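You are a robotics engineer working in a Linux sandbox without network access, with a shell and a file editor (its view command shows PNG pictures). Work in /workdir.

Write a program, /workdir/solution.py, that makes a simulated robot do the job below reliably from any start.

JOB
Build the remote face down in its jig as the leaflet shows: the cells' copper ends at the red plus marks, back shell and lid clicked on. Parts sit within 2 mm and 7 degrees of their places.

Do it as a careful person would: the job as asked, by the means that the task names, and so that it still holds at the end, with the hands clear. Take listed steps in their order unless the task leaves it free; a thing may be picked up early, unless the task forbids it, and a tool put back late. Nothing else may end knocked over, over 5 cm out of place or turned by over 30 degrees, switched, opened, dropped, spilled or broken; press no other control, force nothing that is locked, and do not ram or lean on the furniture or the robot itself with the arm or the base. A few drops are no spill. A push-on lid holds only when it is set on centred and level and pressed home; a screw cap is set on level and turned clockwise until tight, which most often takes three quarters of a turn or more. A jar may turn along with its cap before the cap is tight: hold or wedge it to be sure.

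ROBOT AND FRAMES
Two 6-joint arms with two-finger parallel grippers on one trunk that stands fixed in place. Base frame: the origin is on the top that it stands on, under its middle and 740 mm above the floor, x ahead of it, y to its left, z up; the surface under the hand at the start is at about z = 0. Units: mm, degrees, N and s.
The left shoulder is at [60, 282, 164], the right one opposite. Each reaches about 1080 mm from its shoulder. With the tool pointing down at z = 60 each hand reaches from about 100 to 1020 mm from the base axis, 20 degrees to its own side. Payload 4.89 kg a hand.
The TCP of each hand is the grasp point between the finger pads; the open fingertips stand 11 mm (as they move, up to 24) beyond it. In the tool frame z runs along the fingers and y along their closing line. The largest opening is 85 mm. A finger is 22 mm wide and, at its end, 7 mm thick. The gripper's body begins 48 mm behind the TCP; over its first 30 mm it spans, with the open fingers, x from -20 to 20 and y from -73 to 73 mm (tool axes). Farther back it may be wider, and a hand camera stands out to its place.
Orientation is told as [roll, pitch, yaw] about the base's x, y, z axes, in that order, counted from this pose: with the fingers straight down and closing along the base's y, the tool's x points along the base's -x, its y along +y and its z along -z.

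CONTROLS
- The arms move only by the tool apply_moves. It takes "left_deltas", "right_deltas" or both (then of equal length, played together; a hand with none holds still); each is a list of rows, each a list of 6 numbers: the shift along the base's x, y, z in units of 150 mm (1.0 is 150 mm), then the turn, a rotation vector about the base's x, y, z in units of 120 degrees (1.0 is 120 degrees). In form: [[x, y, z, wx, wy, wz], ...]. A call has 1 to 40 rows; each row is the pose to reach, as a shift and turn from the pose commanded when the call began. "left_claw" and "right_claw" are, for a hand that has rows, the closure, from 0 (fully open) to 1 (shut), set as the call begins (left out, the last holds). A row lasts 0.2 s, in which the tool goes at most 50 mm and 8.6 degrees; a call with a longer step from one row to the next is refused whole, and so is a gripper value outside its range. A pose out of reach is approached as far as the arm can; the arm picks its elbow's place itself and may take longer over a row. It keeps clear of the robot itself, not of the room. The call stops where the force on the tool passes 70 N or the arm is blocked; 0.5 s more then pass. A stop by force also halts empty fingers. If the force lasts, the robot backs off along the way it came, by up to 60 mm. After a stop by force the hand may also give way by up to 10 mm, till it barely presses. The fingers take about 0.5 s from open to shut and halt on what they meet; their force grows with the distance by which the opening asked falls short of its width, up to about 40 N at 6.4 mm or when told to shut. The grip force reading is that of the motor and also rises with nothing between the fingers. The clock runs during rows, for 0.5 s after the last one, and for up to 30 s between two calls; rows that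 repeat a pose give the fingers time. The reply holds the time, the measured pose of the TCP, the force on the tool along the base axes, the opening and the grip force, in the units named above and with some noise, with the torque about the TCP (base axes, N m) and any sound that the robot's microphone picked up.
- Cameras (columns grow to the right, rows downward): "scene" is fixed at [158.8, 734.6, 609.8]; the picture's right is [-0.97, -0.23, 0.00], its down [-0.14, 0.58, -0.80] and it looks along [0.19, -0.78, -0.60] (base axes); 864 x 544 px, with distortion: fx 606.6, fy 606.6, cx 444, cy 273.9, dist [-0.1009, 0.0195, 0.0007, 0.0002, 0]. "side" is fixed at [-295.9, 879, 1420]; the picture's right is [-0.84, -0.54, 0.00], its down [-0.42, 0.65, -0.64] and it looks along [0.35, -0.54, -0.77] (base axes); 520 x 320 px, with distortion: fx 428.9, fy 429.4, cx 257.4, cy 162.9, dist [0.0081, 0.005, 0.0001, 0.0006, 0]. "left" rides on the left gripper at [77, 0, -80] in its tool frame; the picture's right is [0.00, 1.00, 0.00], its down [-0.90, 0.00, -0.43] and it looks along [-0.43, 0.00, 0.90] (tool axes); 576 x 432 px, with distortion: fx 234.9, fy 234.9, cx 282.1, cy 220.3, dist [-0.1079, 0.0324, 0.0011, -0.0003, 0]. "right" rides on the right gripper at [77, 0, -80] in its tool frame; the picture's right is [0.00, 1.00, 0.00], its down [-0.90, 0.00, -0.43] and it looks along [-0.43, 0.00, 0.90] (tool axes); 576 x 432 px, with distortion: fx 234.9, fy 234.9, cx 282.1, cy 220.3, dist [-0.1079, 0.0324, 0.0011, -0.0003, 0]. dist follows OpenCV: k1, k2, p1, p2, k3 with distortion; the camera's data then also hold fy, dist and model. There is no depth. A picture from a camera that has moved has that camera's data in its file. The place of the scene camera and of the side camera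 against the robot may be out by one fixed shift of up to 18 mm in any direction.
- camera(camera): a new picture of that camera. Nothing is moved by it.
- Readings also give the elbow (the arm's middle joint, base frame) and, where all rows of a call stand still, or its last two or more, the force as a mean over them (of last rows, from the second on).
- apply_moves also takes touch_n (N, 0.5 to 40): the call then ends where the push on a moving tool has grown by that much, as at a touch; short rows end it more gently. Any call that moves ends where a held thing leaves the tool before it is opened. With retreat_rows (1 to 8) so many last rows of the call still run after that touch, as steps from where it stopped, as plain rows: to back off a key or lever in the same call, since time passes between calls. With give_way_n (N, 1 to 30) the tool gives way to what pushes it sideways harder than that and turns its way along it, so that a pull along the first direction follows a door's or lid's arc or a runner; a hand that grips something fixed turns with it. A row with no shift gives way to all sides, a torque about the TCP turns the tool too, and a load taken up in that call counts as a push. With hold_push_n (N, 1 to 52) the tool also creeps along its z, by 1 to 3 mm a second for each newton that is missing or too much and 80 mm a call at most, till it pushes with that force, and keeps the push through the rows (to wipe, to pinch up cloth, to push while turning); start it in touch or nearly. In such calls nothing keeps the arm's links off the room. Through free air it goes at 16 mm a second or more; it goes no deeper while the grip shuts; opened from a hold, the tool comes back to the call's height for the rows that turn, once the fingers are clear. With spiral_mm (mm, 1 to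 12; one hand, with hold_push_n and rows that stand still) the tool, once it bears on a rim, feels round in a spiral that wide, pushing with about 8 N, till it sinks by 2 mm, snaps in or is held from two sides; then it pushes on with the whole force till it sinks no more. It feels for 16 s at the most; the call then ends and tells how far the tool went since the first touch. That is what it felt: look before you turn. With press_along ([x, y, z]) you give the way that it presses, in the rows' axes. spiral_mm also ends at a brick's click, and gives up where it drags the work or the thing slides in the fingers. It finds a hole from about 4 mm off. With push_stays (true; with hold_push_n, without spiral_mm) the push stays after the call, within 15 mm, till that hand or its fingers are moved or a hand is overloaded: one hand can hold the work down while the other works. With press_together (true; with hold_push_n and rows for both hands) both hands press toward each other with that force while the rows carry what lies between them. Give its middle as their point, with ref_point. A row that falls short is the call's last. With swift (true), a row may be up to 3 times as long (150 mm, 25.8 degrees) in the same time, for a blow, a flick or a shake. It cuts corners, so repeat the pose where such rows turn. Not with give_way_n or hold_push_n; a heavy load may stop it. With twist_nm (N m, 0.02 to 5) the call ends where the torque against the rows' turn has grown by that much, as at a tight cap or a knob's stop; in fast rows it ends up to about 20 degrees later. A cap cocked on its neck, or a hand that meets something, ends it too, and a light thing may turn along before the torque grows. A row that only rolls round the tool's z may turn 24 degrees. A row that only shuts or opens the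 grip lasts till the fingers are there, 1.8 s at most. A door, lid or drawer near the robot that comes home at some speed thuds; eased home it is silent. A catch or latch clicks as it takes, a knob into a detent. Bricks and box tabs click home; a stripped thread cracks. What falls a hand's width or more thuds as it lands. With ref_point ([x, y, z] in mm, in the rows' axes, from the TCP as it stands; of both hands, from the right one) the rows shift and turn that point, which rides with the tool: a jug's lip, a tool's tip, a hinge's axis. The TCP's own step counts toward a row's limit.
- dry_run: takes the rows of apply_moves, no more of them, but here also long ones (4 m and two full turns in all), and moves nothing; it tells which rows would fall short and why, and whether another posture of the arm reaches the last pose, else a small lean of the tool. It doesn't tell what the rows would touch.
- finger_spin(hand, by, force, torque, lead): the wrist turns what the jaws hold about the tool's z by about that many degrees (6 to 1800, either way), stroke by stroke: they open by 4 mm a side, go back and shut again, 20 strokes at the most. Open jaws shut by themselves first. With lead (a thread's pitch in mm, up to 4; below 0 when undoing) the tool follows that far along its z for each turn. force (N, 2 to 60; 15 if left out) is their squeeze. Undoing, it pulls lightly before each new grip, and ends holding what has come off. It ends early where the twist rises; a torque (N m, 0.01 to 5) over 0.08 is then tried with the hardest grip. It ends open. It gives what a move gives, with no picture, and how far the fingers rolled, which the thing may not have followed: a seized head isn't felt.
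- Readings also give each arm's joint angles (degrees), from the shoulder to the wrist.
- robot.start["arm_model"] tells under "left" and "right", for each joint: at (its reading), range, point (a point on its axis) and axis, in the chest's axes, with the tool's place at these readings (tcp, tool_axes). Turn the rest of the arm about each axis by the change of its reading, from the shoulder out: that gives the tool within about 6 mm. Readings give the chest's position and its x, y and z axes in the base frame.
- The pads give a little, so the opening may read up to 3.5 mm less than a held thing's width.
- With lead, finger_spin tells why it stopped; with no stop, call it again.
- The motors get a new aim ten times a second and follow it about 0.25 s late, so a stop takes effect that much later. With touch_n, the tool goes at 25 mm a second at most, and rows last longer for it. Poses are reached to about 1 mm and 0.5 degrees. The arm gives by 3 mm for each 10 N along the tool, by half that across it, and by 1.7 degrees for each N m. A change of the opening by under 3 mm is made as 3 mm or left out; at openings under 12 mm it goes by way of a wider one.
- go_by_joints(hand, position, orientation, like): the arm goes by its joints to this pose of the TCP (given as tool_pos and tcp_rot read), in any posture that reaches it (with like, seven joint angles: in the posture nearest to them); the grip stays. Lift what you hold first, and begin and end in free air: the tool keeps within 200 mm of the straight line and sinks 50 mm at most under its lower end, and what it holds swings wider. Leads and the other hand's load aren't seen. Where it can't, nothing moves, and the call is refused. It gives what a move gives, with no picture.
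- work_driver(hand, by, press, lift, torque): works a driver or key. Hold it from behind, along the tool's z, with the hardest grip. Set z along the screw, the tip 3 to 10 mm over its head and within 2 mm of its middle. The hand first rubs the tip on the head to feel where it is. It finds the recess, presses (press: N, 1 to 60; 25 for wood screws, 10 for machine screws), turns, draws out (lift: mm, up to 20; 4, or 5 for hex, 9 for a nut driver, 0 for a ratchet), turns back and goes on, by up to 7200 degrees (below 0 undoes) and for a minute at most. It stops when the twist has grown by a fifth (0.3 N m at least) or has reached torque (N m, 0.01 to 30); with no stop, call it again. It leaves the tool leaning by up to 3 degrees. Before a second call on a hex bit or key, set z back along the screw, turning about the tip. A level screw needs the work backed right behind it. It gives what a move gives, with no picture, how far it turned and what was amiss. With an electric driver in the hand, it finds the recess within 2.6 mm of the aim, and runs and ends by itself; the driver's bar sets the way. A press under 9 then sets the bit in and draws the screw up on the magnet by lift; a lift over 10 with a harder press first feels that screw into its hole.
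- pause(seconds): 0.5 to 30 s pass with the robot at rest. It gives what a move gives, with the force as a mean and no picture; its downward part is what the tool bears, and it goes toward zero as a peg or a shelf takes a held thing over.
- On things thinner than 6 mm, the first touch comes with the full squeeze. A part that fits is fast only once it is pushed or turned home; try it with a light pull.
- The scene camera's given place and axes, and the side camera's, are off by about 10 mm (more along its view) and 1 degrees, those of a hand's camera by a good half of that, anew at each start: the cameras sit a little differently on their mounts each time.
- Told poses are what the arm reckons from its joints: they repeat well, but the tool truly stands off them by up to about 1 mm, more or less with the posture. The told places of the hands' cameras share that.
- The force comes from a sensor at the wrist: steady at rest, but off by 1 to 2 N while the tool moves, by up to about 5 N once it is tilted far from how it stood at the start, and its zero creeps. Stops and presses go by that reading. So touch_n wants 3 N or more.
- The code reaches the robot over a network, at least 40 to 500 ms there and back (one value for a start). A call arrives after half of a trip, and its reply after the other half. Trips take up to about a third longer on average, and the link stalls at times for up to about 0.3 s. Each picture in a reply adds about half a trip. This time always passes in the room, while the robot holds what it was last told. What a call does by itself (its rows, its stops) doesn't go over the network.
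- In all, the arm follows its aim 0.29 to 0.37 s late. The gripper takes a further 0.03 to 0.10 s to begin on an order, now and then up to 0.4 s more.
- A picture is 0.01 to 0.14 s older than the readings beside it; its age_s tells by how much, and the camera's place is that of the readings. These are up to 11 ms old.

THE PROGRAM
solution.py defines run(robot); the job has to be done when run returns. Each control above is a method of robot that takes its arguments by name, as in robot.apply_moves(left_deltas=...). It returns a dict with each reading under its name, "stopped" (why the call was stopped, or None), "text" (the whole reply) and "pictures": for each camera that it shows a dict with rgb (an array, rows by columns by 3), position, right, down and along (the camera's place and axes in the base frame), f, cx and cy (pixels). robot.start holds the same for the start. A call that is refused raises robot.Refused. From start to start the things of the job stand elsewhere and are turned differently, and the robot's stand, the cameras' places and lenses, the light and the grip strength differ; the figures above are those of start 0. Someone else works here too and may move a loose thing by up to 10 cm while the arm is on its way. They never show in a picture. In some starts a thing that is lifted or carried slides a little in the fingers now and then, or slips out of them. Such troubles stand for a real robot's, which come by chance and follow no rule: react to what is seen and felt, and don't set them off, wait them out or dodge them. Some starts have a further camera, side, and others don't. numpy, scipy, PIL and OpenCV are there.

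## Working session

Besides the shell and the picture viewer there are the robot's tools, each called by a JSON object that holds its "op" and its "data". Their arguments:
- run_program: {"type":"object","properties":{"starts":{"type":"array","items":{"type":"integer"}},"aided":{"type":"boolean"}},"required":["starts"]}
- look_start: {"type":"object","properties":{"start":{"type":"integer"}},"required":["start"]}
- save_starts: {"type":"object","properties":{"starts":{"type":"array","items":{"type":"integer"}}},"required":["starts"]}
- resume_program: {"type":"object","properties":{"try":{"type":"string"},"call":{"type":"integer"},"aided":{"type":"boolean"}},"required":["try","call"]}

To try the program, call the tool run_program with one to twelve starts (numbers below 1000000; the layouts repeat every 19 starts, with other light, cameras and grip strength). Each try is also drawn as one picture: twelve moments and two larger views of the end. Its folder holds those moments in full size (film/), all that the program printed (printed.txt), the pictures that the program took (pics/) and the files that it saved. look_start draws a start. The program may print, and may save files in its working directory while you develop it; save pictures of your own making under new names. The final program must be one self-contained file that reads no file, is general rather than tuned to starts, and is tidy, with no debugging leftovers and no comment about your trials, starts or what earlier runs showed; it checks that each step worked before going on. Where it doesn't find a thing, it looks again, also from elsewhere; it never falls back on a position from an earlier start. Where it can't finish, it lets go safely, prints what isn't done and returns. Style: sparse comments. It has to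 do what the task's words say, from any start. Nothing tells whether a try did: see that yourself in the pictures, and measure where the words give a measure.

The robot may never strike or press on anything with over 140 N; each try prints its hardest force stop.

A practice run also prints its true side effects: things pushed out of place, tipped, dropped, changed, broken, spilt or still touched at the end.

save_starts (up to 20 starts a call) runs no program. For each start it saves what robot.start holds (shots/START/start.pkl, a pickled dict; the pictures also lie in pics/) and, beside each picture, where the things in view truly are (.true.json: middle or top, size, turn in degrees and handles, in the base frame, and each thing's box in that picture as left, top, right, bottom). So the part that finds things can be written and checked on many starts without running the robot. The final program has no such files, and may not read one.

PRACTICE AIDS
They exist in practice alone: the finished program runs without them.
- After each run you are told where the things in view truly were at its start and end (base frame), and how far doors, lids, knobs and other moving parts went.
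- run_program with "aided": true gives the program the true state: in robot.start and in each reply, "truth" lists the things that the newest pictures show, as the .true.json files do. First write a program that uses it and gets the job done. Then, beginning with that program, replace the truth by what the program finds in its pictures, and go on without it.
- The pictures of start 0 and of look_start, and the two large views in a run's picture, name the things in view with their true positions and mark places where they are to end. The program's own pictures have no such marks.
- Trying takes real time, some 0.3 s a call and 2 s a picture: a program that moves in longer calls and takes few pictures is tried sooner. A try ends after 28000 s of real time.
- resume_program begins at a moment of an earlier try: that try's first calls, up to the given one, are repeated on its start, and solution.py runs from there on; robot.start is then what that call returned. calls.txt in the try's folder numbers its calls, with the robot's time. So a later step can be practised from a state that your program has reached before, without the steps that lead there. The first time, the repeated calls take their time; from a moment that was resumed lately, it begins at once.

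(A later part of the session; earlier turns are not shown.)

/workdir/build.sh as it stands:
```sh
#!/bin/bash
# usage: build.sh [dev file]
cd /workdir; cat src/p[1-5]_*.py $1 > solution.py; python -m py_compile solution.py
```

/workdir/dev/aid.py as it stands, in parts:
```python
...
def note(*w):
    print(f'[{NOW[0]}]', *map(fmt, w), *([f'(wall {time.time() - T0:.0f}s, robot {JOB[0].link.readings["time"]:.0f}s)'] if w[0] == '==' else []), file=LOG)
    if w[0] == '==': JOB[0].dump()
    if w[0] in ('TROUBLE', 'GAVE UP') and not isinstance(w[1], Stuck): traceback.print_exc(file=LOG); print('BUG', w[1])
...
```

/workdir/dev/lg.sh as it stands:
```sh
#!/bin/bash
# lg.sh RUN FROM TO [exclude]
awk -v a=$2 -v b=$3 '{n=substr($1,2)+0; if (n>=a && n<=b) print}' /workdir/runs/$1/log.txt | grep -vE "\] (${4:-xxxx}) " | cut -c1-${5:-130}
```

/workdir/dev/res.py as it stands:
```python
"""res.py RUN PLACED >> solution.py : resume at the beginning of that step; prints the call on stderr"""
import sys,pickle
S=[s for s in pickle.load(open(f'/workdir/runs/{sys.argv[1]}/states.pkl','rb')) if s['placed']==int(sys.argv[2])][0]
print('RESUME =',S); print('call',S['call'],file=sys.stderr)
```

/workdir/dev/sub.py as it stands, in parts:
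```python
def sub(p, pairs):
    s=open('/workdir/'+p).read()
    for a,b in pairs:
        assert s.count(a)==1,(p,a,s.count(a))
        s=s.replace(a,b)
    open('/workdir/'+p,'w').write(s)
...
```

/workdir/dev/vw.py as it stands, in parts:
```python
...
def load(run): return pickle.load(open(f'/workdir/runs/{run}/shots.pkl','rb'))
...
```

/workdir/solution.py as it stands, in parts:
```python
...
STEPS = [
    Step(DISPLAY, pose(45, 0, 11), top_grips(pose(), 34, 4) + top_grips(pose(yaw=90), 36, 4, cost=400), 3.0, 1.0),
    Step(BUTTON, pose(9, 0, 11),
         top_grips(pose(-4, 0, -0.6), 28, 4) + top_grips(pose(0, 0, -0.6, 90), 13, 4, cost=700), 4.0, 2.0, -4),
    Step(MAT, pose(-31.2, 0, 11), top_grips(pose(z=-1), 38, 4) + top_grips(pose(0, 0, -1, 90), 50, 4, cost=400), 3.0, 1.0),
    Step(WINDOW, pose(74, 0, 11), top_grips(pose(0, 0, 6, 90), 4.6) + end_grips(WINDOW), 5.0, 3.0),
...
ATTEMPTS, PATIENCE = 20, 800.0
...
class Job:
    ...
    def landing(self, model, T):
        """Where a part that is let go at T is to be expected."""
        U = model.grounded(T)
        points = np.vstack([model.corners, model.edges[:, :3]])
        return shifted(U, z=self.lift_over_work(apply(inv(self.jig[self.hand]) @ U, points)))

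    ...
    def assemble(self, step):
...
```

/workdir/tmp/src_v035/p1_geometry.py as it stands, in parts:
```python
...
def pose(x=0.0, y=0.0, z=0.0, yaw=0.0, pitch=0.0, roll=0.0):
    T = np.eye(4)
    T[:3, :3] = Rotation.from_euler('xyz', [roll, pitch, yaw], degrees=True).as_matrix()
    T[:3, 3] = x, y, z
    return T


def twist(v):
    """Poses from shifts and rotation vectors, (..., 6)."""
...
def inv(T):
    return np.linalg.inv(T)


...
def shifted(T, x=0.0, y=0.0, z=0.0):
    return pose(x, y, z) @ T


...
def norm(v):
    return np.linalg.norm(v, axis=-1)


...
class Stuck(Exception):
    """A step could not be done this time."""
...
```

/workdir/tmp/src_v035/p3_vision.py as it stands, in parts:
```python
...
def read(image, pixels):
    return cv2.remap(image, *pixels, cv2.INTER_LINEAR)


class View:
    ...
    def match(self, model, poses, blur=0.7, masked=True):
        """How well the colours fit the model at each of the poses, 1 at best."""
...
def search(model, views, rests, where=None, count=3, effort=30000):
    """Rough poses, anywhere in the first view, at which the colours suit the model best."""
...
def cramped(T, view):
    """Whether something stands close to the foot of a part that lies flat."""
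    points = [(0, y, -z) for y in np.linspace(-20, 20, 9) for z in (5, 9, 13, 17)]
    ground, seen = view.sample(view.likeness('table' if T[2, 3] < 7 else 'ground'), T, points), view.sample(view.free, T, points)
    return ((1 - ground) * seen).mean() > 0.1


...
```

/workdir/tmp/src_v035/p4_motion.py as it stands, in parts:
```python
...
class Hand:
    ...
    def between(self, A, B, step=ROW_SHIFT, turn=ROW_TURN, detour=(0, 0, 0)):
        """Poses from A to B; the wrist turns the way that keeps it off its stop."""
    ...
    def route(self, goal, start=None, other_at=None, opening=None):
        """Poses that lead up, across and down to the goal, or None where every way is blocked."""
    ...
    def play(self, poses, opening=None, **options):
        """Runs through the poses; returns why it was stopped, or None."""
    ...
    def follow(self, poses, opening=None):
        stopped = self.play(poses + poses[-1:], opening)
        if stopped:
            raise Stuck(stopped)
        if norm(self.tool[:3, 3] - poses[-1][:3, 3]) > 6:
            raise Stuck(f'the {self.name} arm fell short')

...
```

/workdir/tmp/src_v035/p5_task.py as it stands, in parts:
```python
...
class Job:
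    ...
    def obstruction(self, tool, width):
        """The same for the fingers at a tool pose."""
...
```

View /workdir/tmp/a.png

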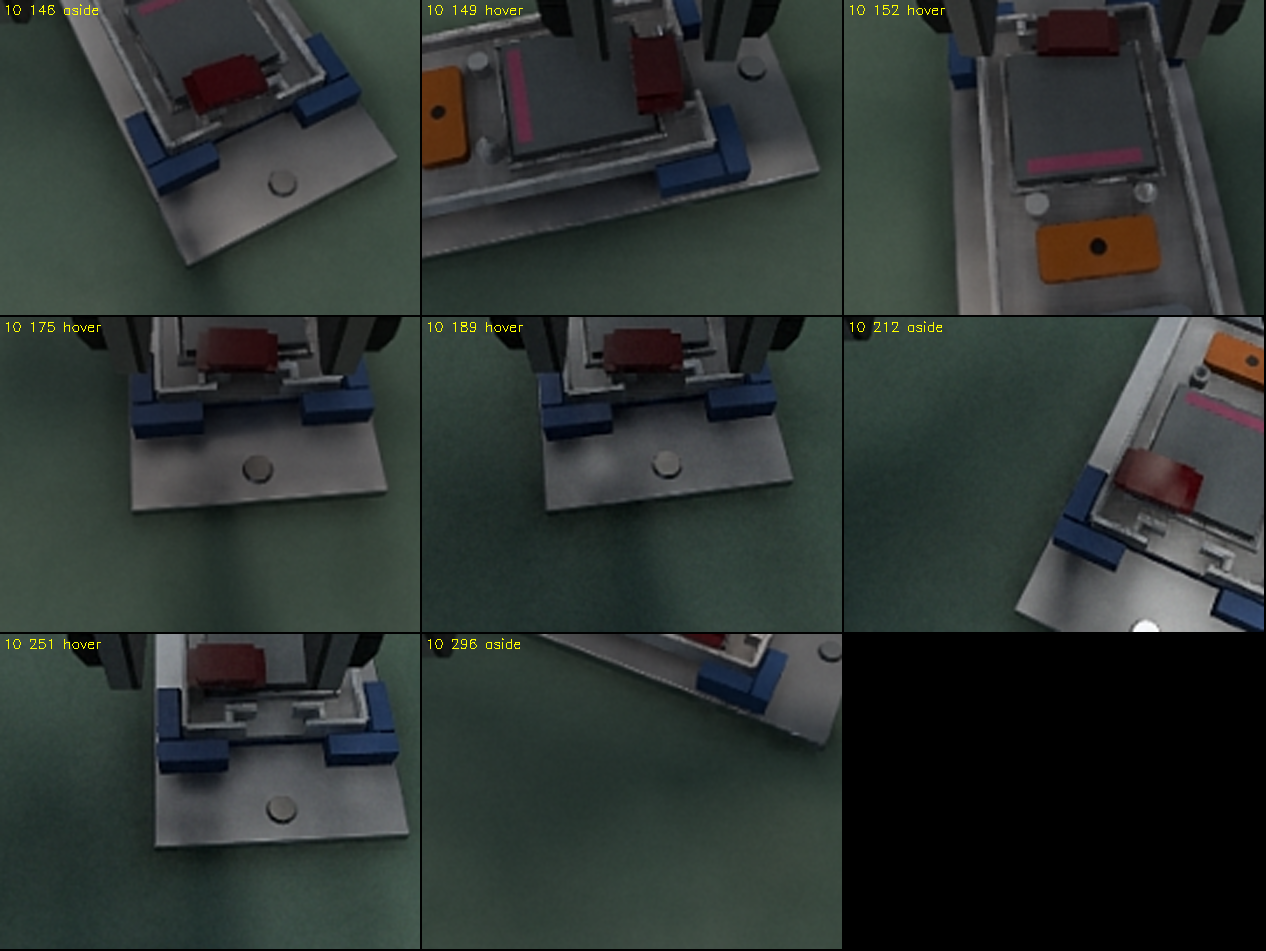

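```bash
cd /workdir; python - <<'E'
import glob,re,collections
C=collections.Counter(); n=0
for r in sorted(glob.glob('runs/0[123]*_start*/log.txt')):
    run=r.split('/')[1]
    if int(run[:3])<16: continue
    L=open(r).read().splitlines()
    if not any('== display' in l for l in L): continue
    n+=1
    step=None; last=''
    for i,l in enumerate(L):
        m=re.match(r'\[(\d+)\] (.*)',l)
        if not m: continue
        t=m.group(2)
        if t.startswith('=='): step=t[3:].split(' (')[0]
        if t.startswith('TROUBLE') and ('left the tool' in t or 'slipped' in t):
            nxt=[x for x in L[i:i+14] if re.search(r'\] (part|at|jig) ',x)]
            print(run,m.group(1),step,'| after',last,'|',re.search(r'row \d+',t).group(0) if 'row' in t else 'slipped','|',nxt[0].split('] ')[1][:52] if nxt else '')
            C[step]+=1
        w=t.split()[0]
        if w in('grip','held','jig','down','offered'): last=w
print(n,C)
E
sed -n 136,146p runs/035_start1910/calls.txt; ls dev/x*.py; head -30 dev/x7.py
```

```text
017_start23 92 power button | after jig | row 2 | part <278.1 -53.6 10.5 r-1.8 p-0.2 y90.8> 1
017_start23 144 red window | after grip | row 7 | part <403.0 252.1 8.0 r0.0 p-0.0 y11.3> 1
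017_start25 120 key mat | after held | row 16 | part <230.8 -13.9 11.9 r-0.6 p0.5 y-90.4> 1
017_start25 151 red window | after held | row 7 | part <393.1 45.8 2.3 r-137.0 p-89.9 y126.6> 1
017_start25 338 battery lid | after held | row 10 | part <368.7 -356.7 4.1 r-0.1 p-6.8 y109.5> 1
017_start25 353 battery lid | after held | row 15 | part <290.8 -157.4 7.7 r10.8 p-5.0 y-166.0> 1
017_start26 299 cell | after held | row 12 | part <263.5 -161.0 5.0 r0.0 p0.0 y-17.7> 1
017_start26 312 cell | after grip | row 3 | part <263.2 -161.3 4.9 r-0.0 p0.1 y-17.0> 1
017_start29 151 red window | after grip | row 7 | part <188.4 -28.4 2.4 r-71.2 p90.0 y110.5> 1
020_start22 71 display | after held | slipped | part <298.0 51.0 17.0 r0.1 p-0.2 y61.7> 1
020_start22 151 power button | after held | slipped | part <289.1 95.8 11.8 r-5.7 p3.9 y160.2> 1
020_start28 70 display | after held | slipped | part <272.6 -92.3 23.0 r-1.3 p-4.3 y-92.5> 1
020_start29 88 display | after held | slipped | part <264.3 -26.7 17.0 r-0.0 p-0.0 y119.2> 1
020_start29 134 power button | after held | slipped | part <271.6 63.7 -2.5 r-5.6 p14.1 y85.5> 1
020_start29 218 key mat | after held | slipped | part <278.7 143.8 15.9 r0.1 p-13.9 y86.4> 1
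020_start29 261 red window | after held | slipped | part <173.7 -87.8 2.3 r-64.3 p-89.9 y-170.8> 1
020_start29 333 circuit board | after held | slipped | part <323.4 41.3 12.2 r-11.0 p-0.8 y-94.4> 1
020_start29 376 back shell | after held | slipped | part <270.9 -283.3 11.8 r-0.3 p0.1 y-83.0> 1
020_start29 392 back shell | after held | row 4 | part <271.3 -272.3 12.2 r-0.2 p0.3 y-83.4> 1
020_start29 441 contact plate | after held | slipped | part <378.1 -200.1 0.0 r-0.0 p-0.0 y152.7> 1
020_start29 490 cell | after held | slipped | part <227.0 -351.6 18.7 r-0.0 p0.1 y-82.9> 1
020_start29 509 cell | after held | row 12 | part <265.6 -143.1 5.1 r-0.0 p0.0 y171.3> 1
020_start29 572 cell | after held | slipped | part <225.6 -64.9 5.2 r0.0 p-0.1 y-13.2> 1
020_start29 624 battery lid | after held | slipped | part <481.0 -340.8 3.3 r-0.0 p-0.1 y-134.2> 1
020_start30 70 display | after held | slipped | part <294.6 123.1 0.0 r0.1 p-0.1 y-81.9> 1
020_start30 114 power button | after held | slipped | part <276.3 11.7 12.5 r0.3 p-4.5 y86.7> 1
020_start30 159 key mat | after held | slipped | part <276.4 33.5 12.6 r0.4 p-0.9 y-87.3> 1
020_start30 190 red window | after grip | row 7 | part <181.3 -4.0 -5.8 r-12.4 p4.6 y-81.8> 1
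020_start30 212 red window | after held | slipped | part <214.4 0.3 2.3 r83.5 p-89.9 y155.8> 1
020_start30 238 red window | after offered | row 4 | part <335.8 75.5 2.3 r-129.8 p-89.9 y-65.5> 1
020_start30 300 circuit board | after held | slipped | part <321.4 133.0 12.6 r0.1 p-3.7 y-102.4> 1
020_start30 343 back shell | after held | slipped | part <285.1 -9.0 21.4 r-3.0 p2.9 y-97.9> 1
020_start30 390 contact plate | after held | slipped | part <345.5 13.1 -5.7 r-162.5 p78.6 y124.4> 1
020_start30 456 cell | after held | slipped | part <271.4 -137.1 5.2 r0.0 p-0.0 y-90.3> 1
020_start30 507 cell | after held | slipped | part <282.9 16.8 30.0 r0.0 p0.0 y75.7> 1
020_start31 70 display | after held | slipped | part <261.1 -62.8 14.8 r-7.1 p-2.7 y-95.0> 1
020_start31 114 power button | after held | slipped | part <270.6 67.8 -1.2 r-0.1 p-6.6 y78.8> 1
020_start32 70 display | after held | slipped | part <224.9 23.7 11.5 r1.1 p-2.3 y-90.8> 1
020_start32 114 power button | after held | slipped | part <234.2 172.8 9.7 r-0.7 p2.7 y-95.2> 1
020_start32 157 key mat | after held | slipped | part <227.3 226.8 19.4 r-0.4 p-0.8 y91.0> 1
020_start32 200 red window | after held | slipped | part <324.5 -21.2 2.3 r-129.6 p90.0 y-179.1> 1
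020_start32 259 circuit board | after held | slipped | part <270.4 72.8 11.9 r-12.6 p0.6 y-88.3> 1
020_start32 302 back shell | after held | slipped | part <265.5 -52.7 4.4 r0.4 p0.2 y-87.4> 1
020_start34 71 display | after held | slipped | part <194.2 121.8 0.2 r-0.4 p0.1 y-127.8> 1
020_start34 120 power button | after held | slipped | part <257.4 141.6 3.8 r-0.0 p0.0 y109.5> 1
020_start34 200 key mat | after held | slipped | part <215.3 26.9 19.3 r-0.1 p-0.8 y-90.6> 1
020_start34 248 red window | after held | slipped | part <300.7 -155.0 2.3 r-79.3 p89.9 y122.5> 1
020_start36 70 display | after held | slipped | part <270.3 79.6 7.2 r1.5 p0.3 y-81.9> 1
020_start36 113 power button | after held | slipped | part <267.9 238.2 23.7 r-2.1 p8.2 y85.0> 1
020_start36 156 key mat | after held | slipped | part <272.0 63.3 9.7 r-0.2 p4.5 y-97.3> 1
020_start36 199 red window | after held | slipped | part <404.6 35.9 2.3 r-89.2 p90.0 y-173.8> 1
020_start36 257 circuit board | after held | slipped | part <290.2 -23.5 17.4 r-0.0 p0.8 y-89.8> 1
020_start36 300 back shell | after held | slipped | part <335.4 -161.8 10.0 r1.4 p-4.6 y-125.2> 1
020_start36 350 contact plate | after held | slipped | part <328.3 -114.7 1.5 r-4.9 p90.0 y33.0> 1
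020_start36 425 cell | after held | slipped | part <314.5 -22.0 5.1 r-0.0 p-0.0 y-67.1> 1
020_start36 650 cell | after held | slipped | part <289.0 -232.7 19.1 r0.0 p0.1 y4.1> 1
020_start36 694 battery lid | after held | slipped | part <359.8 -55.0 0.3 r1.4 p2.6 y106.9> 1
022_start47 220 red window | after held | row 7 | part <339.6 358.9 0.0 r-0.1 p-0.0 y126.1> 1
022_start55 112 display | after held | row 17 | part <333.5 -66.3 0.3 r0.1 p0.1 y-91.5> 1
023_start60 113 display | after held | row 14 | part <272.8 19.2 14.7 r-15.4 p6.3 y-80.6> 1
023_start69 69 flip 1 | after grip | row 5 | part <380.0 -579.1 3.5 r0.1 p-0.1 y103.9> 1
023_start69 103 display | after held | row 8 | part <249.7 35.5 -0.0 r-0.2 p-0.2 y-90.7> 1
023_start69 246 power button | after grip | row 5 | part <258.9 361.3 3.9 r-0.0 p-0.0 y126.4> 1
026_start78 192 back shell | after held | row 12 | part <338.1 -164.4 8.2 r10.7 p0.2 y-136.3> 1
026_start80 313 battery lid | after held | row 16 | part <398.4 -107.7 3.2 r-0.1 p-0.1 y172.5> 1
026_start85 95 power button | after held | row 13 | part <253.8 198.6 3.9 r-0.1 p-0.0 y56.7> 1
026_start85 196 red window | after held | row 9 | part <316.6 344.1 8.0 r0.0 p-0.0 y-156.1> 1
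027_start102 67 display | after held | row 16 | part <344.6 -47.3 -0.2 r0.2 p-0.3 y-81.2> 1
027_start102 83 display | after held | row 6 | part <276.1 -91.4 16.4 r-0.3 p0.1 y-90.0> 1
027_start96 120 key mat | after held | row 17 | part <280.5 -10.5 12.5 r-0.3 p1.1 y-91.9> 1
027_start96 200 red window | after grip | row 5 | part <268.7 346.3 8.1 r-174.3 p85.8 y177.9> 1
027_start96 225 red window | after held | row 8 | part <419.6 -8.8 2.3 r-14.3 p-89.9 y-146.3> 1
027_start96 393 cell | after held | row 7 | part <257.9 -277.4 5.1 r-0.0 p-0.0 y-99.6> 1
031_start112 67 display | after held | row 6 | part <295.6 103.1 10.8 r-0.4 p-0.1 y-95.8> 1
035_start1908 216 contact plate | after held | row 7 | part <413.7 -40.6 -0.0 r-0.0 p0.2 y133.2> 1
035_start1909 116 key mat | after held | row 10 | part <289.8 -1.9 20.1 r-0.0 p0.2 y-0.0> 1
035_start1910 139 red window | after held | row 21 | part <275.0 -110.7 13.1 r-0.1 p0.1 y76.6> 1
035_start1912 67 display | after held | row 8 | part <249.3 35.5 0.1 r0.3 p0.1 y-97.3> 1
035_start1912 108 power button | after held | row 15 | part <264.9 92.6 4.0 r-0.0 p0.0 y81.8> 1
035_start1912 215 red window | after held | row 9 | part <342.3 -106.1 2.3 r-3.8 p90.0 y149.5> 1
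035_start1912 240 red window | after held | row 8 | part <442.8 -9.8 0.0 r0.1 p0.0 y25.9> 1
035_start1912 262 red window | after held | row 9 | part <383.8 13.1 2.4 r4.3 p-89.9 y-103.4> 1
035_start1913 186 back shell | after grip | row 5 | part <295.5 -275.9 11.8 r-0.1 p0.1 y-96.3> 1
61 Counter({'red window': 18, 'display': 15, 'power button': 11, 'cell': 10, 'key mat': 8, 'back shell': 7, 'battery lid': 5, 'circuit board': 4, 'contact plate': 4, 'flip 1': 1})
136 221.6 s apply_moves
137 223.6 s apply_moves
138 223.6 s camera
139 229.1 s apply_moves
140 229.2 s camera
141 230.7 s apply_moves
142 231.7 s apply_moves
143 232.9 s dry_run
144 233.0 s dry_run
145 235.8 s apply_moves
146 235.9 s camera
dev/x1.py
dev/x2.py
dev/x3.py
dev/x4.py
dev/x5.py
dev/x6.py
dev/x7.py
dev/x8.py
dev/x9.py

# practice only: turn parts upside down first
def flip(job, step):
    grip, T, views = job.examine(step); M = step.model; U = T @ pose(z=M.high[2]) @ UPSIDE_DOWN
    real = job.options
    def options(st, V):
        for hand, g in itertools.product((job.left, job.right), turning_grips(M)):
            take = U @ g.tool
            if g.cost < 400 and g.width < 65 and hand.clearance(take, g.width + 14, hand.other.rest) > 0:
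                yield g.cost + abs(hand.wrist_turn(take)) + 200 * (hand is not job.hand), hand, g, U, take, take
    job.options = options; hand0 = job.hand
    try: grip, _ = job.choose(step, T)
    finally: del job.options
    hand = job.hand; take = U @ grip.tool
    hand.travel(shifted(take, z=30), grip.width + 12); hand.feel(shifted(take, z=-1), 5, opening=grip.width + 7)
    if not job.close_on(M, T): raise Stuck('practice flip missed')
    del job.places[step]
    hand.move(hand.raised(hand.tool), 8); job.turn_over(step)
    P = job.places[step]; job.places[step] = M.grounded(P @ UPSIDE_DOWN)
    hand.travel(hand.raised(tool_at(*hand.tool[:3, 3], split_turn(hand.tool)[0])), FULL_OPENING)
def experiment(job):
    job.survey()
    for k in (1, 9):
        note('== flip', k)
        try: flip(job, STEPS[k])
        except Stuck as e:
            note('TROUBLE', e); job.hand.load = None; job.hand.open_to(job.hand.opening + 6); job.hand.move(shifted(job.hand.tool, z=50))
    job.survey = lambda: None; job.run()
```

```bash
cd /workdir; grep -l "random" dev/x*.py | xargs tail -n 30; cd dev; python - <<'E'
from sub import sub
sub('src/p3_vision.py', [
('''    """Whether something stands close to the foot of a part that lies flat."""''', '''    """Whether something stands close to the foot of a part that lies flat on the table or a board."""'''),
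("    return ((1 - ground) * seen).mean() > 0.1", "    return T[2, 3] < 13 and ((1 - ground) * seen).mean() > 0.1"),
])
E
cd ..; cat > dev/xa.py <<'E'
def experiment(job):
    global PATIENCE; PATIENCE = 300
    k = len(job.placed)
    job.places[STEPS[k]] = job.landing(STEPS[k].model, job.jig[job.hand] @ STEPS[k].seat)
    note('==', 'redo'); job.assemble(STEPS[k])
E
./build.sh "dev/aid.py dev/xa.py"; python dev/res.py 035_start1910 3 | sed "s/'call': [0-9]*/'call': 142/" >> solution.py; tail -1 solution.py | cut -c1-80
```

```text
==> dev/x2.py <==
def run(robot):
    job = Aided(robot); L, R = job.left, job.right; link = job.link
    for hand in (L, R):
        hand.move(shifted(hand.tool, z=max(0.0, 340 - hand.tool[2, 3])), 40); hand.move(tool_at(380, 250 * hand.side, 340), 40)
    job.use(R); R.travel(tool_at(280, -60, 80))
    rng = np.random.default_rng(0); cmd = np.zeros(3); p0 = R.tool[:3, 3]
    def go(d, n=1, rest=1, **o):
        nonlocal cmd
        d = np.array(d, float); rows = [[*(d * (i + 1) / n / 150), 0, 0, 0] for i in range(n)]
        link.call('apply_moves', right_deltas=rows + rows[-1:] * rest, **o); cmd = cmd + d
        return R.tool[:3, 3] - p0 - cmd
    def cam():
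        p = link.call('camera', camera='right')['pictures']['right']; return p['position'] - apply(R.tool, [77, 0, -80])
    for i in range(3): note('still', go([0, 0, 0], 1, 1), 'cam-tool', cam())
    for i in range(8): note('x+0.3', go([.3, 0, 0]))
    for i in range(4): note('y+0.3', go([0, .3, 0]))
    for i in range(5):
        note('down5', go([0, 0, -5], 3, 1), 'cam-tool', cam() if i < 3 else '')
        if i < 3: note('   still', go([0, 0, 0], 1, 1))
    note('up', go([0, 0, 25], 3, 1))
    for i in range(4): note('down5 rest4', go([0, 0, -5], 3, 4))
    R.travel(tool_at(300, -100, 120)); job.use(L)
    for yaw in (-95, 85):
        for via in ([], [tool_at(300, 0, 200, -90)]):
            poses = [L.tool]
            for g in via + [tool_at(218, -427, 80, yaw), tool_at(218, -427, 42, yaw)]: poses += L.between(poses[-1], g, 2000, 100)
            note(yaw, len(poses), L.clearance(poses[-1], 24), link.call('dry_run', left_deltas=L.rows(poses[0], poses[1:]))['text'])

==> dev/x4.py <==

def experiment(job):
    rng = np.random.default_rng(int(job.left.tool[0, 3] * 10)); out = []
    for hand in (job.left, job.right):
        hand.move(shifted(hand.tool, z=max(0.0, 340 - hand.tool[2, 3])), 40)
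        hand.move(tool_at(380, 250 * hand.side, 340), 40)
    for hand in (job.right, job.left):
        job.use(hand); hand.travel(tool_at(380, 0, 150))
        for k in range(700):
            own = k % 2 == 0; s = hand.side * (1 if own else -1)
            r, az = rng.uniform(110, 240), np.radians(rng.uniform(-75, 40))
            x, y = 60 + r * np.cos(az), s * (420 + r * np.sin(az))
            T = tool_at(x, y, rng.uniform(35, 60), rng.uniform(-180, 180), rng.choice([0, 15, -15, 26, -26, -35, -35, -45]))
            arm = hand.arm_balls(T)
            d = T[:2, 3] - WRIST_LENGTH * T[:2, 2] - hand.base
            if own and norm(d) < 190: continue
            via = shifted(T, 120, 0, 30)
            poses = hand.between(hand.tool, via, 120, 40) + hand.between(via, T, 40, 40)
            try: t = job.link.robot.dry_run(**{hand.name + '_deltas': hand.rows(hand.tool, poses)})['text']
            except Exception as e: t = 'REF ' + str(e)
            out.append((hand.name, own, T, len(poses), t))
    pickle.dump(dict(out=out, joints=job.link.readings), open('dry.pkl', 'wb'))

==> dev/x5.py <==

# practice only: let go of carried parts at random moments, to exercise the recovery
_play = Hand.play; DROPS = {}; RNG = [None]
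def play(self, poses, opening=None, **options):
    job = JOB[0]
    if RNG[0] is None: RNG[0] = np.random.default_rng(int(abs(job.left.tool[0, 3]) * 1000 + abs(job.right.tool[1, 3]) * 77))
    rng = RNG[0]; k = len(job.placed)
    if self.load and not self.other.load and not options and len(poses) > 5 and k < 10 and DROPS.get(k, 0) < 1 and norm(poses[-1][:2, 3] - self.tool[:2, 3]) > 30:
        DROPS[k] = DROPS.get(k, 0) + 1
        path = np.array([T[:3, 3] for T in poses]); left = np.r_[np.cumsum(norm(np.diff(path, axis=0))[::-1])[::-1], 0]
        want = rng.uniform(0, 110) if rng.random() < 0.55 else rng.uniform(0, left[0])
        i = max(1, int(abs(left - want).argmin()))
        _play(self, poses[:i + 1], opening)
        lean = twist(np.r_[rng.uniform(-8, 8, 2), 0, rng.normal(size=2) * (7 if self.grip.width < 6 else 1.5), 0])
        T = self.tool; U = pose(*T[:3, 3]) @ lean @ pose(*-T[:3, 3]) @ T
        if T[2, 3] > 60: _play(self, self.between(T, U))
        note('DROP', self.tool @ self.load[1], 'left', left[i])
        _play(self, [self.tool] * 2, self.grip.width + 5)
        _play(self, [self.tool] * 2, max(0, self.grip.width - self.grip.squeeze))
        return 'the held thing left the tool (practice)'
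    return _play(self, poses, opening, **options)
Hand.play = play
RESUME = {'call': 142, 'placed': 3, 'hand': 'left', 'mounts': {'left': [[0.00531call 126
```

{"op": "resume_program", "data": {"try": "035_start1910", "call": 142, "aided": true}}

```text
start 1910: the program ran to its end; ended at 324 s after 48 calls; force stops 0; side effects: none; picture: runs/036_start1910/film.png
truly, at the start (base frame, mm): display middle [283.0, 167.0, 19.0], turned -90.0 degrees; key mat middle [283.0, 244.0, 20.0], turned -90.0 degrees; orange power button middle [282.0, 309.0, 21.0], turned -90.0 degrees; circuit board middle [358.0, 199.0, 22.0], turned -90.0 degrees; contact plate middle [396.0, -263.0, 5.0], turned 171.0 degrees; small black cell middle [203.0, -333.0, 19.0], turned -82.0 degrees; small black cell middle [214.0, -418.0, 19.0], turned -82.0 degrees; back shell middle [275.0, -299.0, 19.0], turned -82.0 degrees; battery lid middle [567.0, -414.0, 6.0], turned -140.0 degrees; leaflet middle [585.0, -12.0, 133.0], turned -91.0 degrees; left parts board middle [318.0, 209.0, 9.0], turned -90.0 degrees; right parts board middle [241.0, -348.0, 14.0], turned -82.0 degrees; front shell middle [278.0, -45.0, 14.0], turned -90.0 degrees
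truly, at the end (base frame, mm): display middle [279.0, -89.0, 13.0], turned -90.0 degrees; key mat middle [279.0, -13.0, 11.0], turned -90.0 degrees; orange power button middle [279.0, -53.0, 12.0], turned -90.0 degrees; red window middle [279.0, -118.0, 17.0], turned -90.0 degrees; circuit board middle [358.0, 199.0, 22.0], turned -90.0 degrees; contact plate middle [396.0, -263.0, 5.0], turned 171.0 degrees; small black cell middle [203.0, -333.0, 19.0], turned -82.0 degrees; small black cell middle [214.0, -418.0, 19.0], turned -82.0 degrees; back shell middle [275.0, -299.0, 19.0], turned -82.0 degrees; battery lid middle [567.0, -414.0, 6.0], turned -140.0 degrees; front shell middle [278.0, -45.0, 14.0], turned -90.0 degrees; right parts board middle [241.0, -348.0, 14.0], turned -82.0 degrees; leaflet middle [585.0, -12.0, 133.0], turned -91.0 degrees; left parts board middle [318.0, 209.0, 9.0], turned -90.0 degrees
```

```bash
cd /workdir; dev/lg.sh 036_start1910 140 400 "KEY|TEXT" 130 | head -70
```

```text
[142] == redo (wall 653s, robot 232s)
[143] chose left 0.00 0.00 drag
[146]   true aside [275.0, -112.0, 18.0] 90.00 91
[146] seen 0.81 <279.9 -113.6 17.9 r90.3 p-7.1 y-101.9>
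[146] part <275.7 -110.4 16.5 r-107.0 p13.1 y78.6> 1
[147] chose left 0.00 0.00 drag
[149]   true hover [275.0, -112.0, 18.0] 90.00 91
[149] seen 0.93 <280.3 -114.5 13.8 r93.3 p7.4 y-92.5>
[149] joint 1.19 0.98
[149] part <274.0 -105.6 19.3 r-160.5 p82.8 y106.5> 2
[150] chose left 22.00 0 hand over
[152]   true hover [275.0, -112.0, 18.0] 90.00 91
[152] seen 1.17 <275.8 -105.5 18.9 r-55.5 p85.1 y-154.1>
[152] joint 1.37 1.33
[152] part <274.3 -117.2 18.7 r-115.5 p-90.0 y19.0> 3
[153] chose left 22.00 0 hand over
[156]   true hover [275.0, -112.0, 18.0] 90.00 91
[156] seen 1.25 <274.6 -116.8 17.6 r-21.1 p-86.8 y-75.2>
[156] joint 1.39 1.36
[156] part <274.3 -117.3 18.5 r-56.6 p-90.0 y-40.2> 4
[159] grip [ 0.45 -0.02  0.52  0.1  -0.2  -0.35] 21.80 16.7 [-1.5 -1.   4. ]
[161] held [ 0.17 -0.18  0.33 -0.31 -0.95  0.19] 21.80
[164]   true offered [375.0, -4.0, 84.0] 90.00 46
[164] held [ 0.12 -0.04  0.19 -0.1  -0.55  0.11] 21.80
[167]   true taking [375.0, -4.0, 84.0] 90.00 46
[169]   true taking [375.0, -4.0, 84.0] 90.00 46
[169] offered [ 0.53 -0.39 -1.29 -0.36 -2.76 -0.47] 0.73
[172] grip [ 0.26 -0.21  1.02  0.16  0.06 -0.09] 4.30 39.1 [0.5 1.2 0.5]
[177] held [-0.8  -0.12 -0.05 -0.19 -0.23  0.37] 4.30
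[180] held [-0.01 -0.09  0.07 -0.15 -0.39  0.33] 4.30
[180] jig [0.03 0.28 0.3  0.02 0.1  0.02] 0.92
[182] down 0.10 [-0.18 -0.4  -0.15 -0.18 -0.17  0.23] [-0.1 -0.3  0.1]
[182] down 0.10 [-0.18 -0.4  -0.15 -0.18 -0.17  0.23] [-0.1 -0.3  0.1]
[187] press 8 True 0.31 [ 0.2 -0.8  1. ]
[190]   true pressed [279.0, -118.0, 17.0] -90.00 0
[190] pressed [-0.34  0.41 -0.03  0.   -0.37 -0.44] 0.64
[190] == end (wall 1014s, robot 324s)
```

```bash
cd /workdir; cat > dev/xb.py <<'E'

# practice only: let parts fall on the work, to exercise the recovery
PATIENCE = 330
_put = Job.put; DROPS = set(); RNG = [None]; PLAN = [None]
SETS = [{0, 1, 2, 3, 4, 5, 6}, {3, 4, 7, 8, 9}, {1, 3, 5, 6}, {0, 2, 7, 8, 9}]
def put(self, step):
    hand = self.hand; k = len(self.placed); rng = RNG[0]
    if k in PLAN[0] and k not in DROPS:
        DROPS.add(k)
        def tool(jig, height): return jig @ shifted(step.seat, 0, 0, height) @ inv(hand.load[1])
        goal = tool(self.jig[hand], max(step.entry, self.obstruction(tool(pose(), 0), hand.grip.width)) + 7)
        poses = hand.route(goal)
        fine = [U for A, B in zip([hand.tool] + poses, poses) for U in hand.between(A, B, 3)]
        path = np.array([T[:3, 3] for T in fine]); left = norm(path[:, :2] - path[-1, :2])
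        want = rng.uniform(3, 28); i = int(abs(left - want).argmin())
        near = int(norm(np.array([T[:3, 3] for T in poses]) - path[i]).argmin())
        hand.follow(poses[:max(0, near)] + hand.between(poses[near - 1] if near else hand.tool, fine[i]))
        lean = twist(np.r_[rng.uniform(-3, 3, 2), 0, rng.normal(size=2) * (5 if hand.grip.width < 6 else 1.0), rng.normal() * 4])
        T = hand.tool; hand.play(hand.between(T, pose(*T[:3, 3]) @ lean @ pose(*-T[:3, 3]) @ T))
        note('DROP', inv(self.jig[hand] @ step.seat) @ hand.tool @ hand.load[1], 'left', left[i])
        hand.play([hand.tool] * 2, hand.grip.width + 5)
        hand.play([shifted(hand.tool, z=6)] * 2, hand.grip.width + 5)
        raise Stuck('the held thing left the tool (practice)')
    return _put(self, step)
Job.put = put
def experiment(job):
    RNG[0] = np.random.default_rng(int(abs(job.left.tool[0, 3]) * 1000 + abs(job.right.tool[1, 3]) * 77))
    PLAN[0] = SETS[RNG[0].integers(4)]; note('plan', PLAN[0])
    del STEPS[max(PLAN[0]) + 1 + (max(PLAN[0]) == 6) * 0:]
    job.run()
E
sed -i 's/^    del STEPS.*$/    last = max(PLAN[0]); build = job.assemble\n    def assemble(step):\n        if STEPS.index(step) > last: raise Stuck("practice over")\n        build(step)\n    job.assemble = assemble/' dev/xb.py; tail -9 dev/xb.py; ./build.sh "dev/aid.py dev/xb.py"
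```

```text
def experiment(job):
    RNG[0] = np.random.default_rng(int(abs(job.left.tool[0, 3]) * 1000 + abs(job.right.tool[1, 3]) * 77))
    PLAN[0] = SETS[RNG[0].integers(4)]; note('plan', PLAN[0])
    last = max(PLAN[0]); build = job.assemble
    def assemble(step):
        if STEPS.index(step) > last: raise Stuck("practice over")
        build(step)
    job.assemble = assemble
    job.run()
```

{"op": "run_program", "data": {"starts": [1900,1901,1902,1904,1905,1906,1907,1911], "aided": true}}

```text
start 1900: the program ran to its end; ended at 938 s after 456 calls; force stops 0; side effects: none; picture: runs/037_start1900/film.png
truly, at the start (base frame, mm): display middle [301.0, 211.0, 19.0], turned -56.0 degrees; key mat middle [258.0, 274.0, 20.0], turned -56.0 degrees; orange power button middle [221.0, 328.0, 21.0], turned -56.0 degrees; red window middle [440.0, 88.0, 6.0], turned -94.0 degrees; circuit board middle [345.0, 280.0, 22.0], turned -56.0 degrees; contact plate middle [140.0, -91.0, 5.0], turned 159.0 degrees; small black cell middle [216.0, -332.0, 19.0], turned -83.0 degrees; small black cell middle [226.0, -416.0, 19.0], turned -83.0 degrees; back shell middle [288.0, -298.0, 19.0], turned -83.0 degrees; battery lid middle [409.0, -425.0, 6.0], turned -156.0 degrees; leaflet middle [613.0, -26.0, 133.0], turned -86.0 degrees; left parts board middle [306.0, 265.0, 9.0], turned -56.0 degrees; front shell middle [278.0, -45.0, 14.0], turned -90.0 degrees
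truly, at the end (base frame, mm): display middle [278.0, -90.0, 13.0], turned -90.0 degrees; key mat middle [278.0, -14.0, 11.0], turned -90.0 degrees; orange power button middle [278.0, -54.0, 12.0], turned -90.0 degrees; circuit board middle [279.0, -44.0, 21.0], turned -90.0 degrees; contact plate middle [278.0, 23.0, 26.0], turned 89.0 degrees; small black cell middle [288.0, -1.0, 26.0], turned -90.0 degrees; small black cell middle [268.0, -1.0, 26.0], turned 90.0 degrees; back shell middle [278.0, -45.0, 23.0], turned -90.0 degrees; battery lid middle [278.0, 1.0, 28.0], turned -90.0 degrees

start 1901: the program ran to its end; ended at 991 s after 755 calls; force stops 0; side effects: none; picture: runs/037_start1901/film.png
truly, at the start (base frame, mm): display middle [189.0, 225.0, 19.0], turned -101.0 degrees; key mat middle [204.0, 301.0, 20.0], turned -101.0 degrees; orange power button middle [216.0, 365.0, 21.0], turned -101.0 degrees; red window middle [282.0, 341.0, 14.0], turned -5.0 degrees; circuit board middle [269.0, 243.0, 22.0], turned -101.0 degrees; contact plate middle [486.0, -363.0, 5.0], turned 11.0 degrees; small black cell middle [241.0, -270.0, 19.0], turned -100.0 degrees; small black cell middle [227.0, -354.0, 19.0], turned -100.0 degrees; back shell middle [320.0, -258.0, 19.0], turned -100.0 degrees; battery lid middle [461.0, -446.0, 6.0], turned -99.0 degrees; leaflet middle [575.0, -35.0, 133.0], turned -83.0 degrees; front shell middle [278.0, -45.0, 14.0], turned -90.0 degrees; right parts board middle [273.0, -296.0, 14.0], turned -100.0 degrees; left parts board middle [231.0, 260.0, 9.0], turned -101.0 degrees
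truly, at the end (base frame, mm): key mat middle [278.0, -13.0, 11.0], turned -90.0 degrees; orange power button middle [278.0, -54.0, 12.0], turned -90.0 degrees; circuit board middle [277.0, -44.0, 21.0], turned -91.0 degrees; contact plate middle [274.0, -6.0, 23.0], turned 18.0 degrees; small black cell middle [241.0, -270.0, 19.0], turned -100.0 degrees; small black cell middle [227.0, -354.0, 19.0], turned -100.0 degrees; back shell middle [278.0, -45.0, 23.0], turned -90.0 degrees; battery lid middle [461.0, -446.0, 6.0], turned -99.0 degrees
Not done (contact plate: it is nowhere to be seen): contact plate, cell, cell, battery lid

start 1902: the program ran to its end; ended at 673 s after 364 calls; force stops 0; side effects: none; picture: runs/037_start1902/film.png
truly, at the start (base frame, mm): display middle [341.0, 215.0, 19.0], turned -86.0 degrees; key mat middle [336.0, 292.0, 20.0], turned -86.0 degrees; orange power button middle [332.0, 357.0, 21.0], turned -86.0 degrees; circuit board middle [414.0, 253.0, 22.0], turned -86.0 degrees; contact plate middle [414.0, -24.0, 5.0], turned -58.0 degrees; small black cell middle [307.0, -331.0, 19.0], turned -106.0 degrees; small black cell middle [283.0, -412.0, 19.0], turned -106.0 degrees; back shell middle [410.0, -362.0, 19.0], turned 162.0 degrees; battery lid middle [327.0, -515.0, 9.0], turned -122.0 degrees; leaflet middle [582.0, 11.0, 133.0], turned -93.0 degrees; left parts board middle [373.0, 260.0, 9.0], turned -86.0 degrees; right parts board middle [336.0, -360.0, 14.0], turned -106.0 degrees
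truly, at the end (base frame, mm): display middle [278.0, -90.0, 13.0], turned -90.0 degrees; key mat middle [278.0, -14.0, 11.0], turned -90.0 degrees; orange power button middle [278.0, -54.0, 12.0], turned -90.0 degrees; circuit board middle [278.0, -45.0, 21.0], turned -90.0 degrees; contact plate middle [278.0, 23.0, 26.0], turned -90.0 degrees; small black cell middle [307.0, -331.0, 19.0], turned -106.0 degrees; small black cell middle [283.0, -412.0, 19.0], turned -106.0 degrees; back shell middle [278.0, -45.0, 23.0], turned -90.0 degrees; battery lid middle [327.0, -515.0, 9.0], turned -122.0 degrees
Not done (practice over): cell, cell, battery lid

start 1904: the program ran to its end; ended at 1114 s after 896 calls; force stops 0; side effects: none; picture: runs/037_start1904/film.png
truly, at the start (base frame, mm): display middle [179.0, 176.0, 19.0], turned -93.0 degrees; key mat middle [183.0, 253.0, 20.0], turned -93.0 degrees; orange power button middle [186.0, 318.0, 21.0], turned -93.0 degrees; red window middle [392.0, 256.0, 6.0], turned 151.0 degrees; circuit board middle [256.0, 204.0, 22.0], turned -93.0 degrees; contact plate middle [215.0, -194.0, 5.0], turned -123.0 degrees; small black cell middle [302.0, -295.0, 19.0], turned -90.0 degrees; small black cell middle [302.0, -380.0, 19.0], turned -90.0 degrees; back shell middle [454.0, -161.0, 11.0], turned 90.0 degrees; battery lid middle [451.0, -433.0, 6.0], turned 77.0 degrees; leaflet middle [603.0, 1.0, 133.0], turned -87.0 degrees; left parts board middle [216.0, 216.0, 9.0], turned -93.0 degrees; right parts board middle [338.0, -315.0, 14.0], turned -90.0 degrees; front shell middle [278.0, -45.0, 14.0], turned -90.0 degrees
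truly, at the end (base frame, mm): display middle [278.0, -90.0, 13.0], turned -90.0 degrees; key mat middle [277.0, -13.0, 11.0], turned -90.0 degrees; orange power button middle [278.0, -53.0, 12.0], turned -90.0 degrees; circuit board middle [278.0, -44.0, 21.0], turned -90.0 degrees; contact plate middle [278.0, 24.0, 26.0], turned -90.0 degrees; small black cell middle [311.0, -8.0, 10.0], turned -92.0 degrees; small black cell middle [302.0, -380.0, 19.0], turned -90.0 degrees; back shell middle [278.0, -45.0, 23.0], turned -90.0 degrees; battery lid middle [451.0, -433.0, 6.0], turned 77.0 degrees
Not done (cell: it does not stay in one place): cell, cell, battery lid

start 1905: the program ran to its end; ended at 781 s after 370 calls; force stops 0; side effects: none; picture: runs/037_start1905/film.png
truly, at the start (base frame, mm): display middle [203.0, 314.0, 19.0], turned -120.0 degrees; key mat middle [242.0, 380.0, 20.0], turned -120.0 degrees; orange power button middle [274.0, 436.0, 21.0], turned -120.0 degrees; red window middle [167.0, -11.0, 6.0], turned -87.0 degrees; circuit board middle [284.0, 304.0, 22.0], turned -120.0 degrees; contact plate middle [370.0, -203.0, 5.0], turned -34.0 degrees; small black cell middle [176.0, -178.0, 19.0], turned -102.0 degrees; small black cell middle [159.0, -262.0, 19.0], turned -102.0 degrees; back shell middle [256.0, -169.0, 19.0], turned -102.0 degrees; battery lid middle [502.0, -161.0, 6.0], turned 97.0 degrees; leaflet middle [536.0, 188.0, 133.0], turned -83.0 degrees; front shell middle [278.0, 55.0, 14.0], turned -90.0 degrees; right parts board middle [207.0, -205.0, 14.0], turned -102.0 degrees
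truly, at the end (base frame, mm): display middle [278.0, 10.0, 13.0], turned -90.0 degrees; key mat middle [279.0, 86.0, 11.0], turned -90.0 degrees; orange power button middle [278.0, 46.0, 12.0], turned 90.0 degrees; circuit board middle [278.0, 55.0, 21.0], turned -90.0 degrees; contact plate middle [278.0, 123.0, 26.0], turned -90.0 degrees; small black cell middle [176.0, -178.0, 19.0], turned -102.0 degrees; small black cell middle [159.0, -262.0, 19.0], turned -102.0 degrees; back shell middle [278.0, 55.0, 23.0], turned -90.0 degrees; battery lid middle [503.0, -163.0, 6.0], turned 97.0 degrees
Not done (practice over): cell, cell, battery lid

start 1906: the program ran to its end; ended at 1138 s after 618 calls; force stops 0; side effects: none; picture: runs/037_start1906/film.png
truly, at the start (base frame, mm): display middle [146.0, 182.0, 19.0], turned -103.0 degrees; key mat middle [164.0, 257.0, 20.0], turned -103.0 degrees; orange power button middle [179.0, 320.0, 21.0], turned -103.0 degrees; red window middle [424.0, 105.0, 6.0], turned -60.0 degrees; circuit board middle [227.0, 196.0, 22.0], turned -103.0 degrees; contact plate middle [354.0, 89.0, 5.0], turned 169.0 degrees; small black cell middle [233.0, -272.0, 19.0], turned -98.0 degrees; small black cell middle [221.0, -356.0, 19.0], turned -98.0 degrees; back shell middle [451.0, -367.0, 11.0], turned 162.0 degrees; battery lid middle [403.0, -476.0, 6.0], turned 58.0 degrees; leaflet middle [560.0, 4.0, 133.0], turned -86.0 degrees; left parts board middle [190.0, 215.0, 9.0], turned -103.0 degrees
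truly, at the end (base frame, mm): display middle [228.0, -89.0, 13.0], turned -90.0 degrees; key mat middle [229.0, -13.0, 11.0], turned -90.0 degrees; orange power button middle [229.0, -53.0, 12.0], turned 90.0 degrees; red window middle [228.0, -118.0, 17.0], turned -90.0 degrees; circuit board middle [229.0, -44.0, 21.0], turned -89.0 degrees; contact plate middle [263.0, 24.0, 13.0], turned 180.0 degrees; small black cell middle [233.0, -272.0, 19.0], turned -98.0 degrees; small black cell middle [221.0, -356.0, 19.0], turned -98.0 degrees; back shell middle [228.0, -45.0, 23.0], turned -90.0 degrees; battery lid middle [403.0, -476.0, 6.0], turned 58.0 degrees
Not done (contact plate: something is in the way of the fingers): contact plate, cell, cell, battery lid

start 1907: the program ran to its end; ended at 880 s after 489 calls; force stops 0; side effects: none; picture: runs/037_start1907/film.png
truly, at the start (base frame, mm): display middle [263.0, 194.0, 19.0], turned -59.0 degrees; key mat middle [223.0, 260.0, 20.0], turned -59.0 degrees; orange power button middle [190.0, 316.0, 21.0], turned -59.0 degrees; red window middle [425.0, -105.0, 6.0], turned 105.0 degrees; circuit board middle [310.0, 260.0, 22.0], turned -59.0 degrees; contact plate middle [345.0, 40.0, 5.0], turned -156.0 degrees; small black cell middle [225.0, -342.0, 19.0], turned -95.0 degrees; small black cell middle [218.0, -427.0, 19.0], turned -95.0 degrees; back shell middle [302.0, -324.0, 19.0], turned -95.0 degrees; battery lid middle [502.0, -453.0, 6.0], turned 81.0 degrees; leaflet middle [614.0, -81.0, 133.0], turned -88.0 degrees; left parts board middle [271.0, 248.0, 9.0], turned -59.0 degrees
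truly, at the end (base frame, mm): display middle [279.0, -91.0, 13.0], turned -90.0 degrees; key mat middle [278.0, -14.0, 11.0], turned -90.0 degrees; orange power button middle [278.0, -55.0, 12.0], turned -90.0 degrees; red window middle [278.0, -119.0, 17.0], turned -90.0 degrees; circuit board middle [278.0, -45.0, 21.0], turned -90.0 degrees; contact plate middle [278.0, 23.0, 26.0], turned -90.0 degrees; small black cell middle [225.0, -342.0, 19.0], turned -95.0 degrees; small black cell middle [218.0, -427.0, 19.0], turned -95.0 degrees; back shell middle [278.0, -45.0, 23.0], turned -90.0 degrees; battery lid middle [502.0, -453.0, 6.0], turned 81.0 degrees
Not done (practice over): cell, cell, battery lid

start 1911: the program ran to its end; ended at 634 s after 436 calls; force stops 0; side effects: none; picture: runs/037_start1911/film.png
truly, at the start (base frame, mm): display middle [291.0, 277.0, 19.0], turned -114.0 degrees; key mat middle [323.0, 347.0, 20.0], turned -114.0 degrees; orange power button middle [350.0, 406.0, 21.0], turned -114.0 degrees; red window middle [166.0, 54.0, 6.0], turned 103.0 degrees; circuit board middle [373.0, 275.0, 22.0], turned -114.0 degrees; contact plate middle [434.0, -150.0, 5.0], turned 114.0 degrees; small black cell middle [272.0, -236.0, 19.0], turned -96.0 degrees; small black cell middle [263.0, -320.0, 19.0], turned -96.0 degrees; back shell middle [350.0, -219.0, 19.0], turned -96.0 degrees; battery lid middle [548.0, -307.0, 6.0], turned -97.0 degrees; leaflet middle [577.0, -24.0, 133.0], turned -89.0 degrees; front shell middle [278.0, 5.0, 14.0], turned -90.0 degrees; right parts board middle [306.0, -259.0, 14.0], turned -96.0 degrees; left parts board middle [341.0, 301.0, 9.0], turned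 -114.0 degrees
truly, at the end (base frame, mm): display middle [277.0, -39.0, 13.0], turned -90.0 degrees; key mat middle [277.0, 36.0, 11.0], turned -90.0 degrees; orange power button middle [278.0, -3.0, 12.0], turned -90.0 degrees; red window middle [261.0, -41.0, 18.0], turned 1.0 degrees; circuit board middle [373.0, 275.0, 22.0], turned -114.0 degrees; contact plate middle [434.0, -150.0, 5.0], turned 114.0 degrees; small black cell middle [272.0, -236.0, 19.0], turned -96.0 degrees; small black cell middle [263.0, -320.0, 19.0], turned -96.0 degrees; back shell middle [350.0, -219.0, 19.0], turned -96.0 degrees; battery lid middle [548.0, -307.0, 6.0], turned -97.0 degrees; front shell middle [278.0, 5.0, 14.0], turned -90.0 degrees; right parts board middle [306.0, -259.0, 14.0], turned -96.0 degrees; leaflet middle [577.0, -24.0, 133.0], turned -89.0 degrees; left parts board middle [341.0, 301.0, 9.0], turned -114.0 degrees
Not done (red window: the fingers did not get it): red window, circuit board, back shell, contact plate, cell, cell, battery lid
The hands could not be taken away: stopped in row 4 (right hand): the held thing left the tool; the commanded pose is now the measured one
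```

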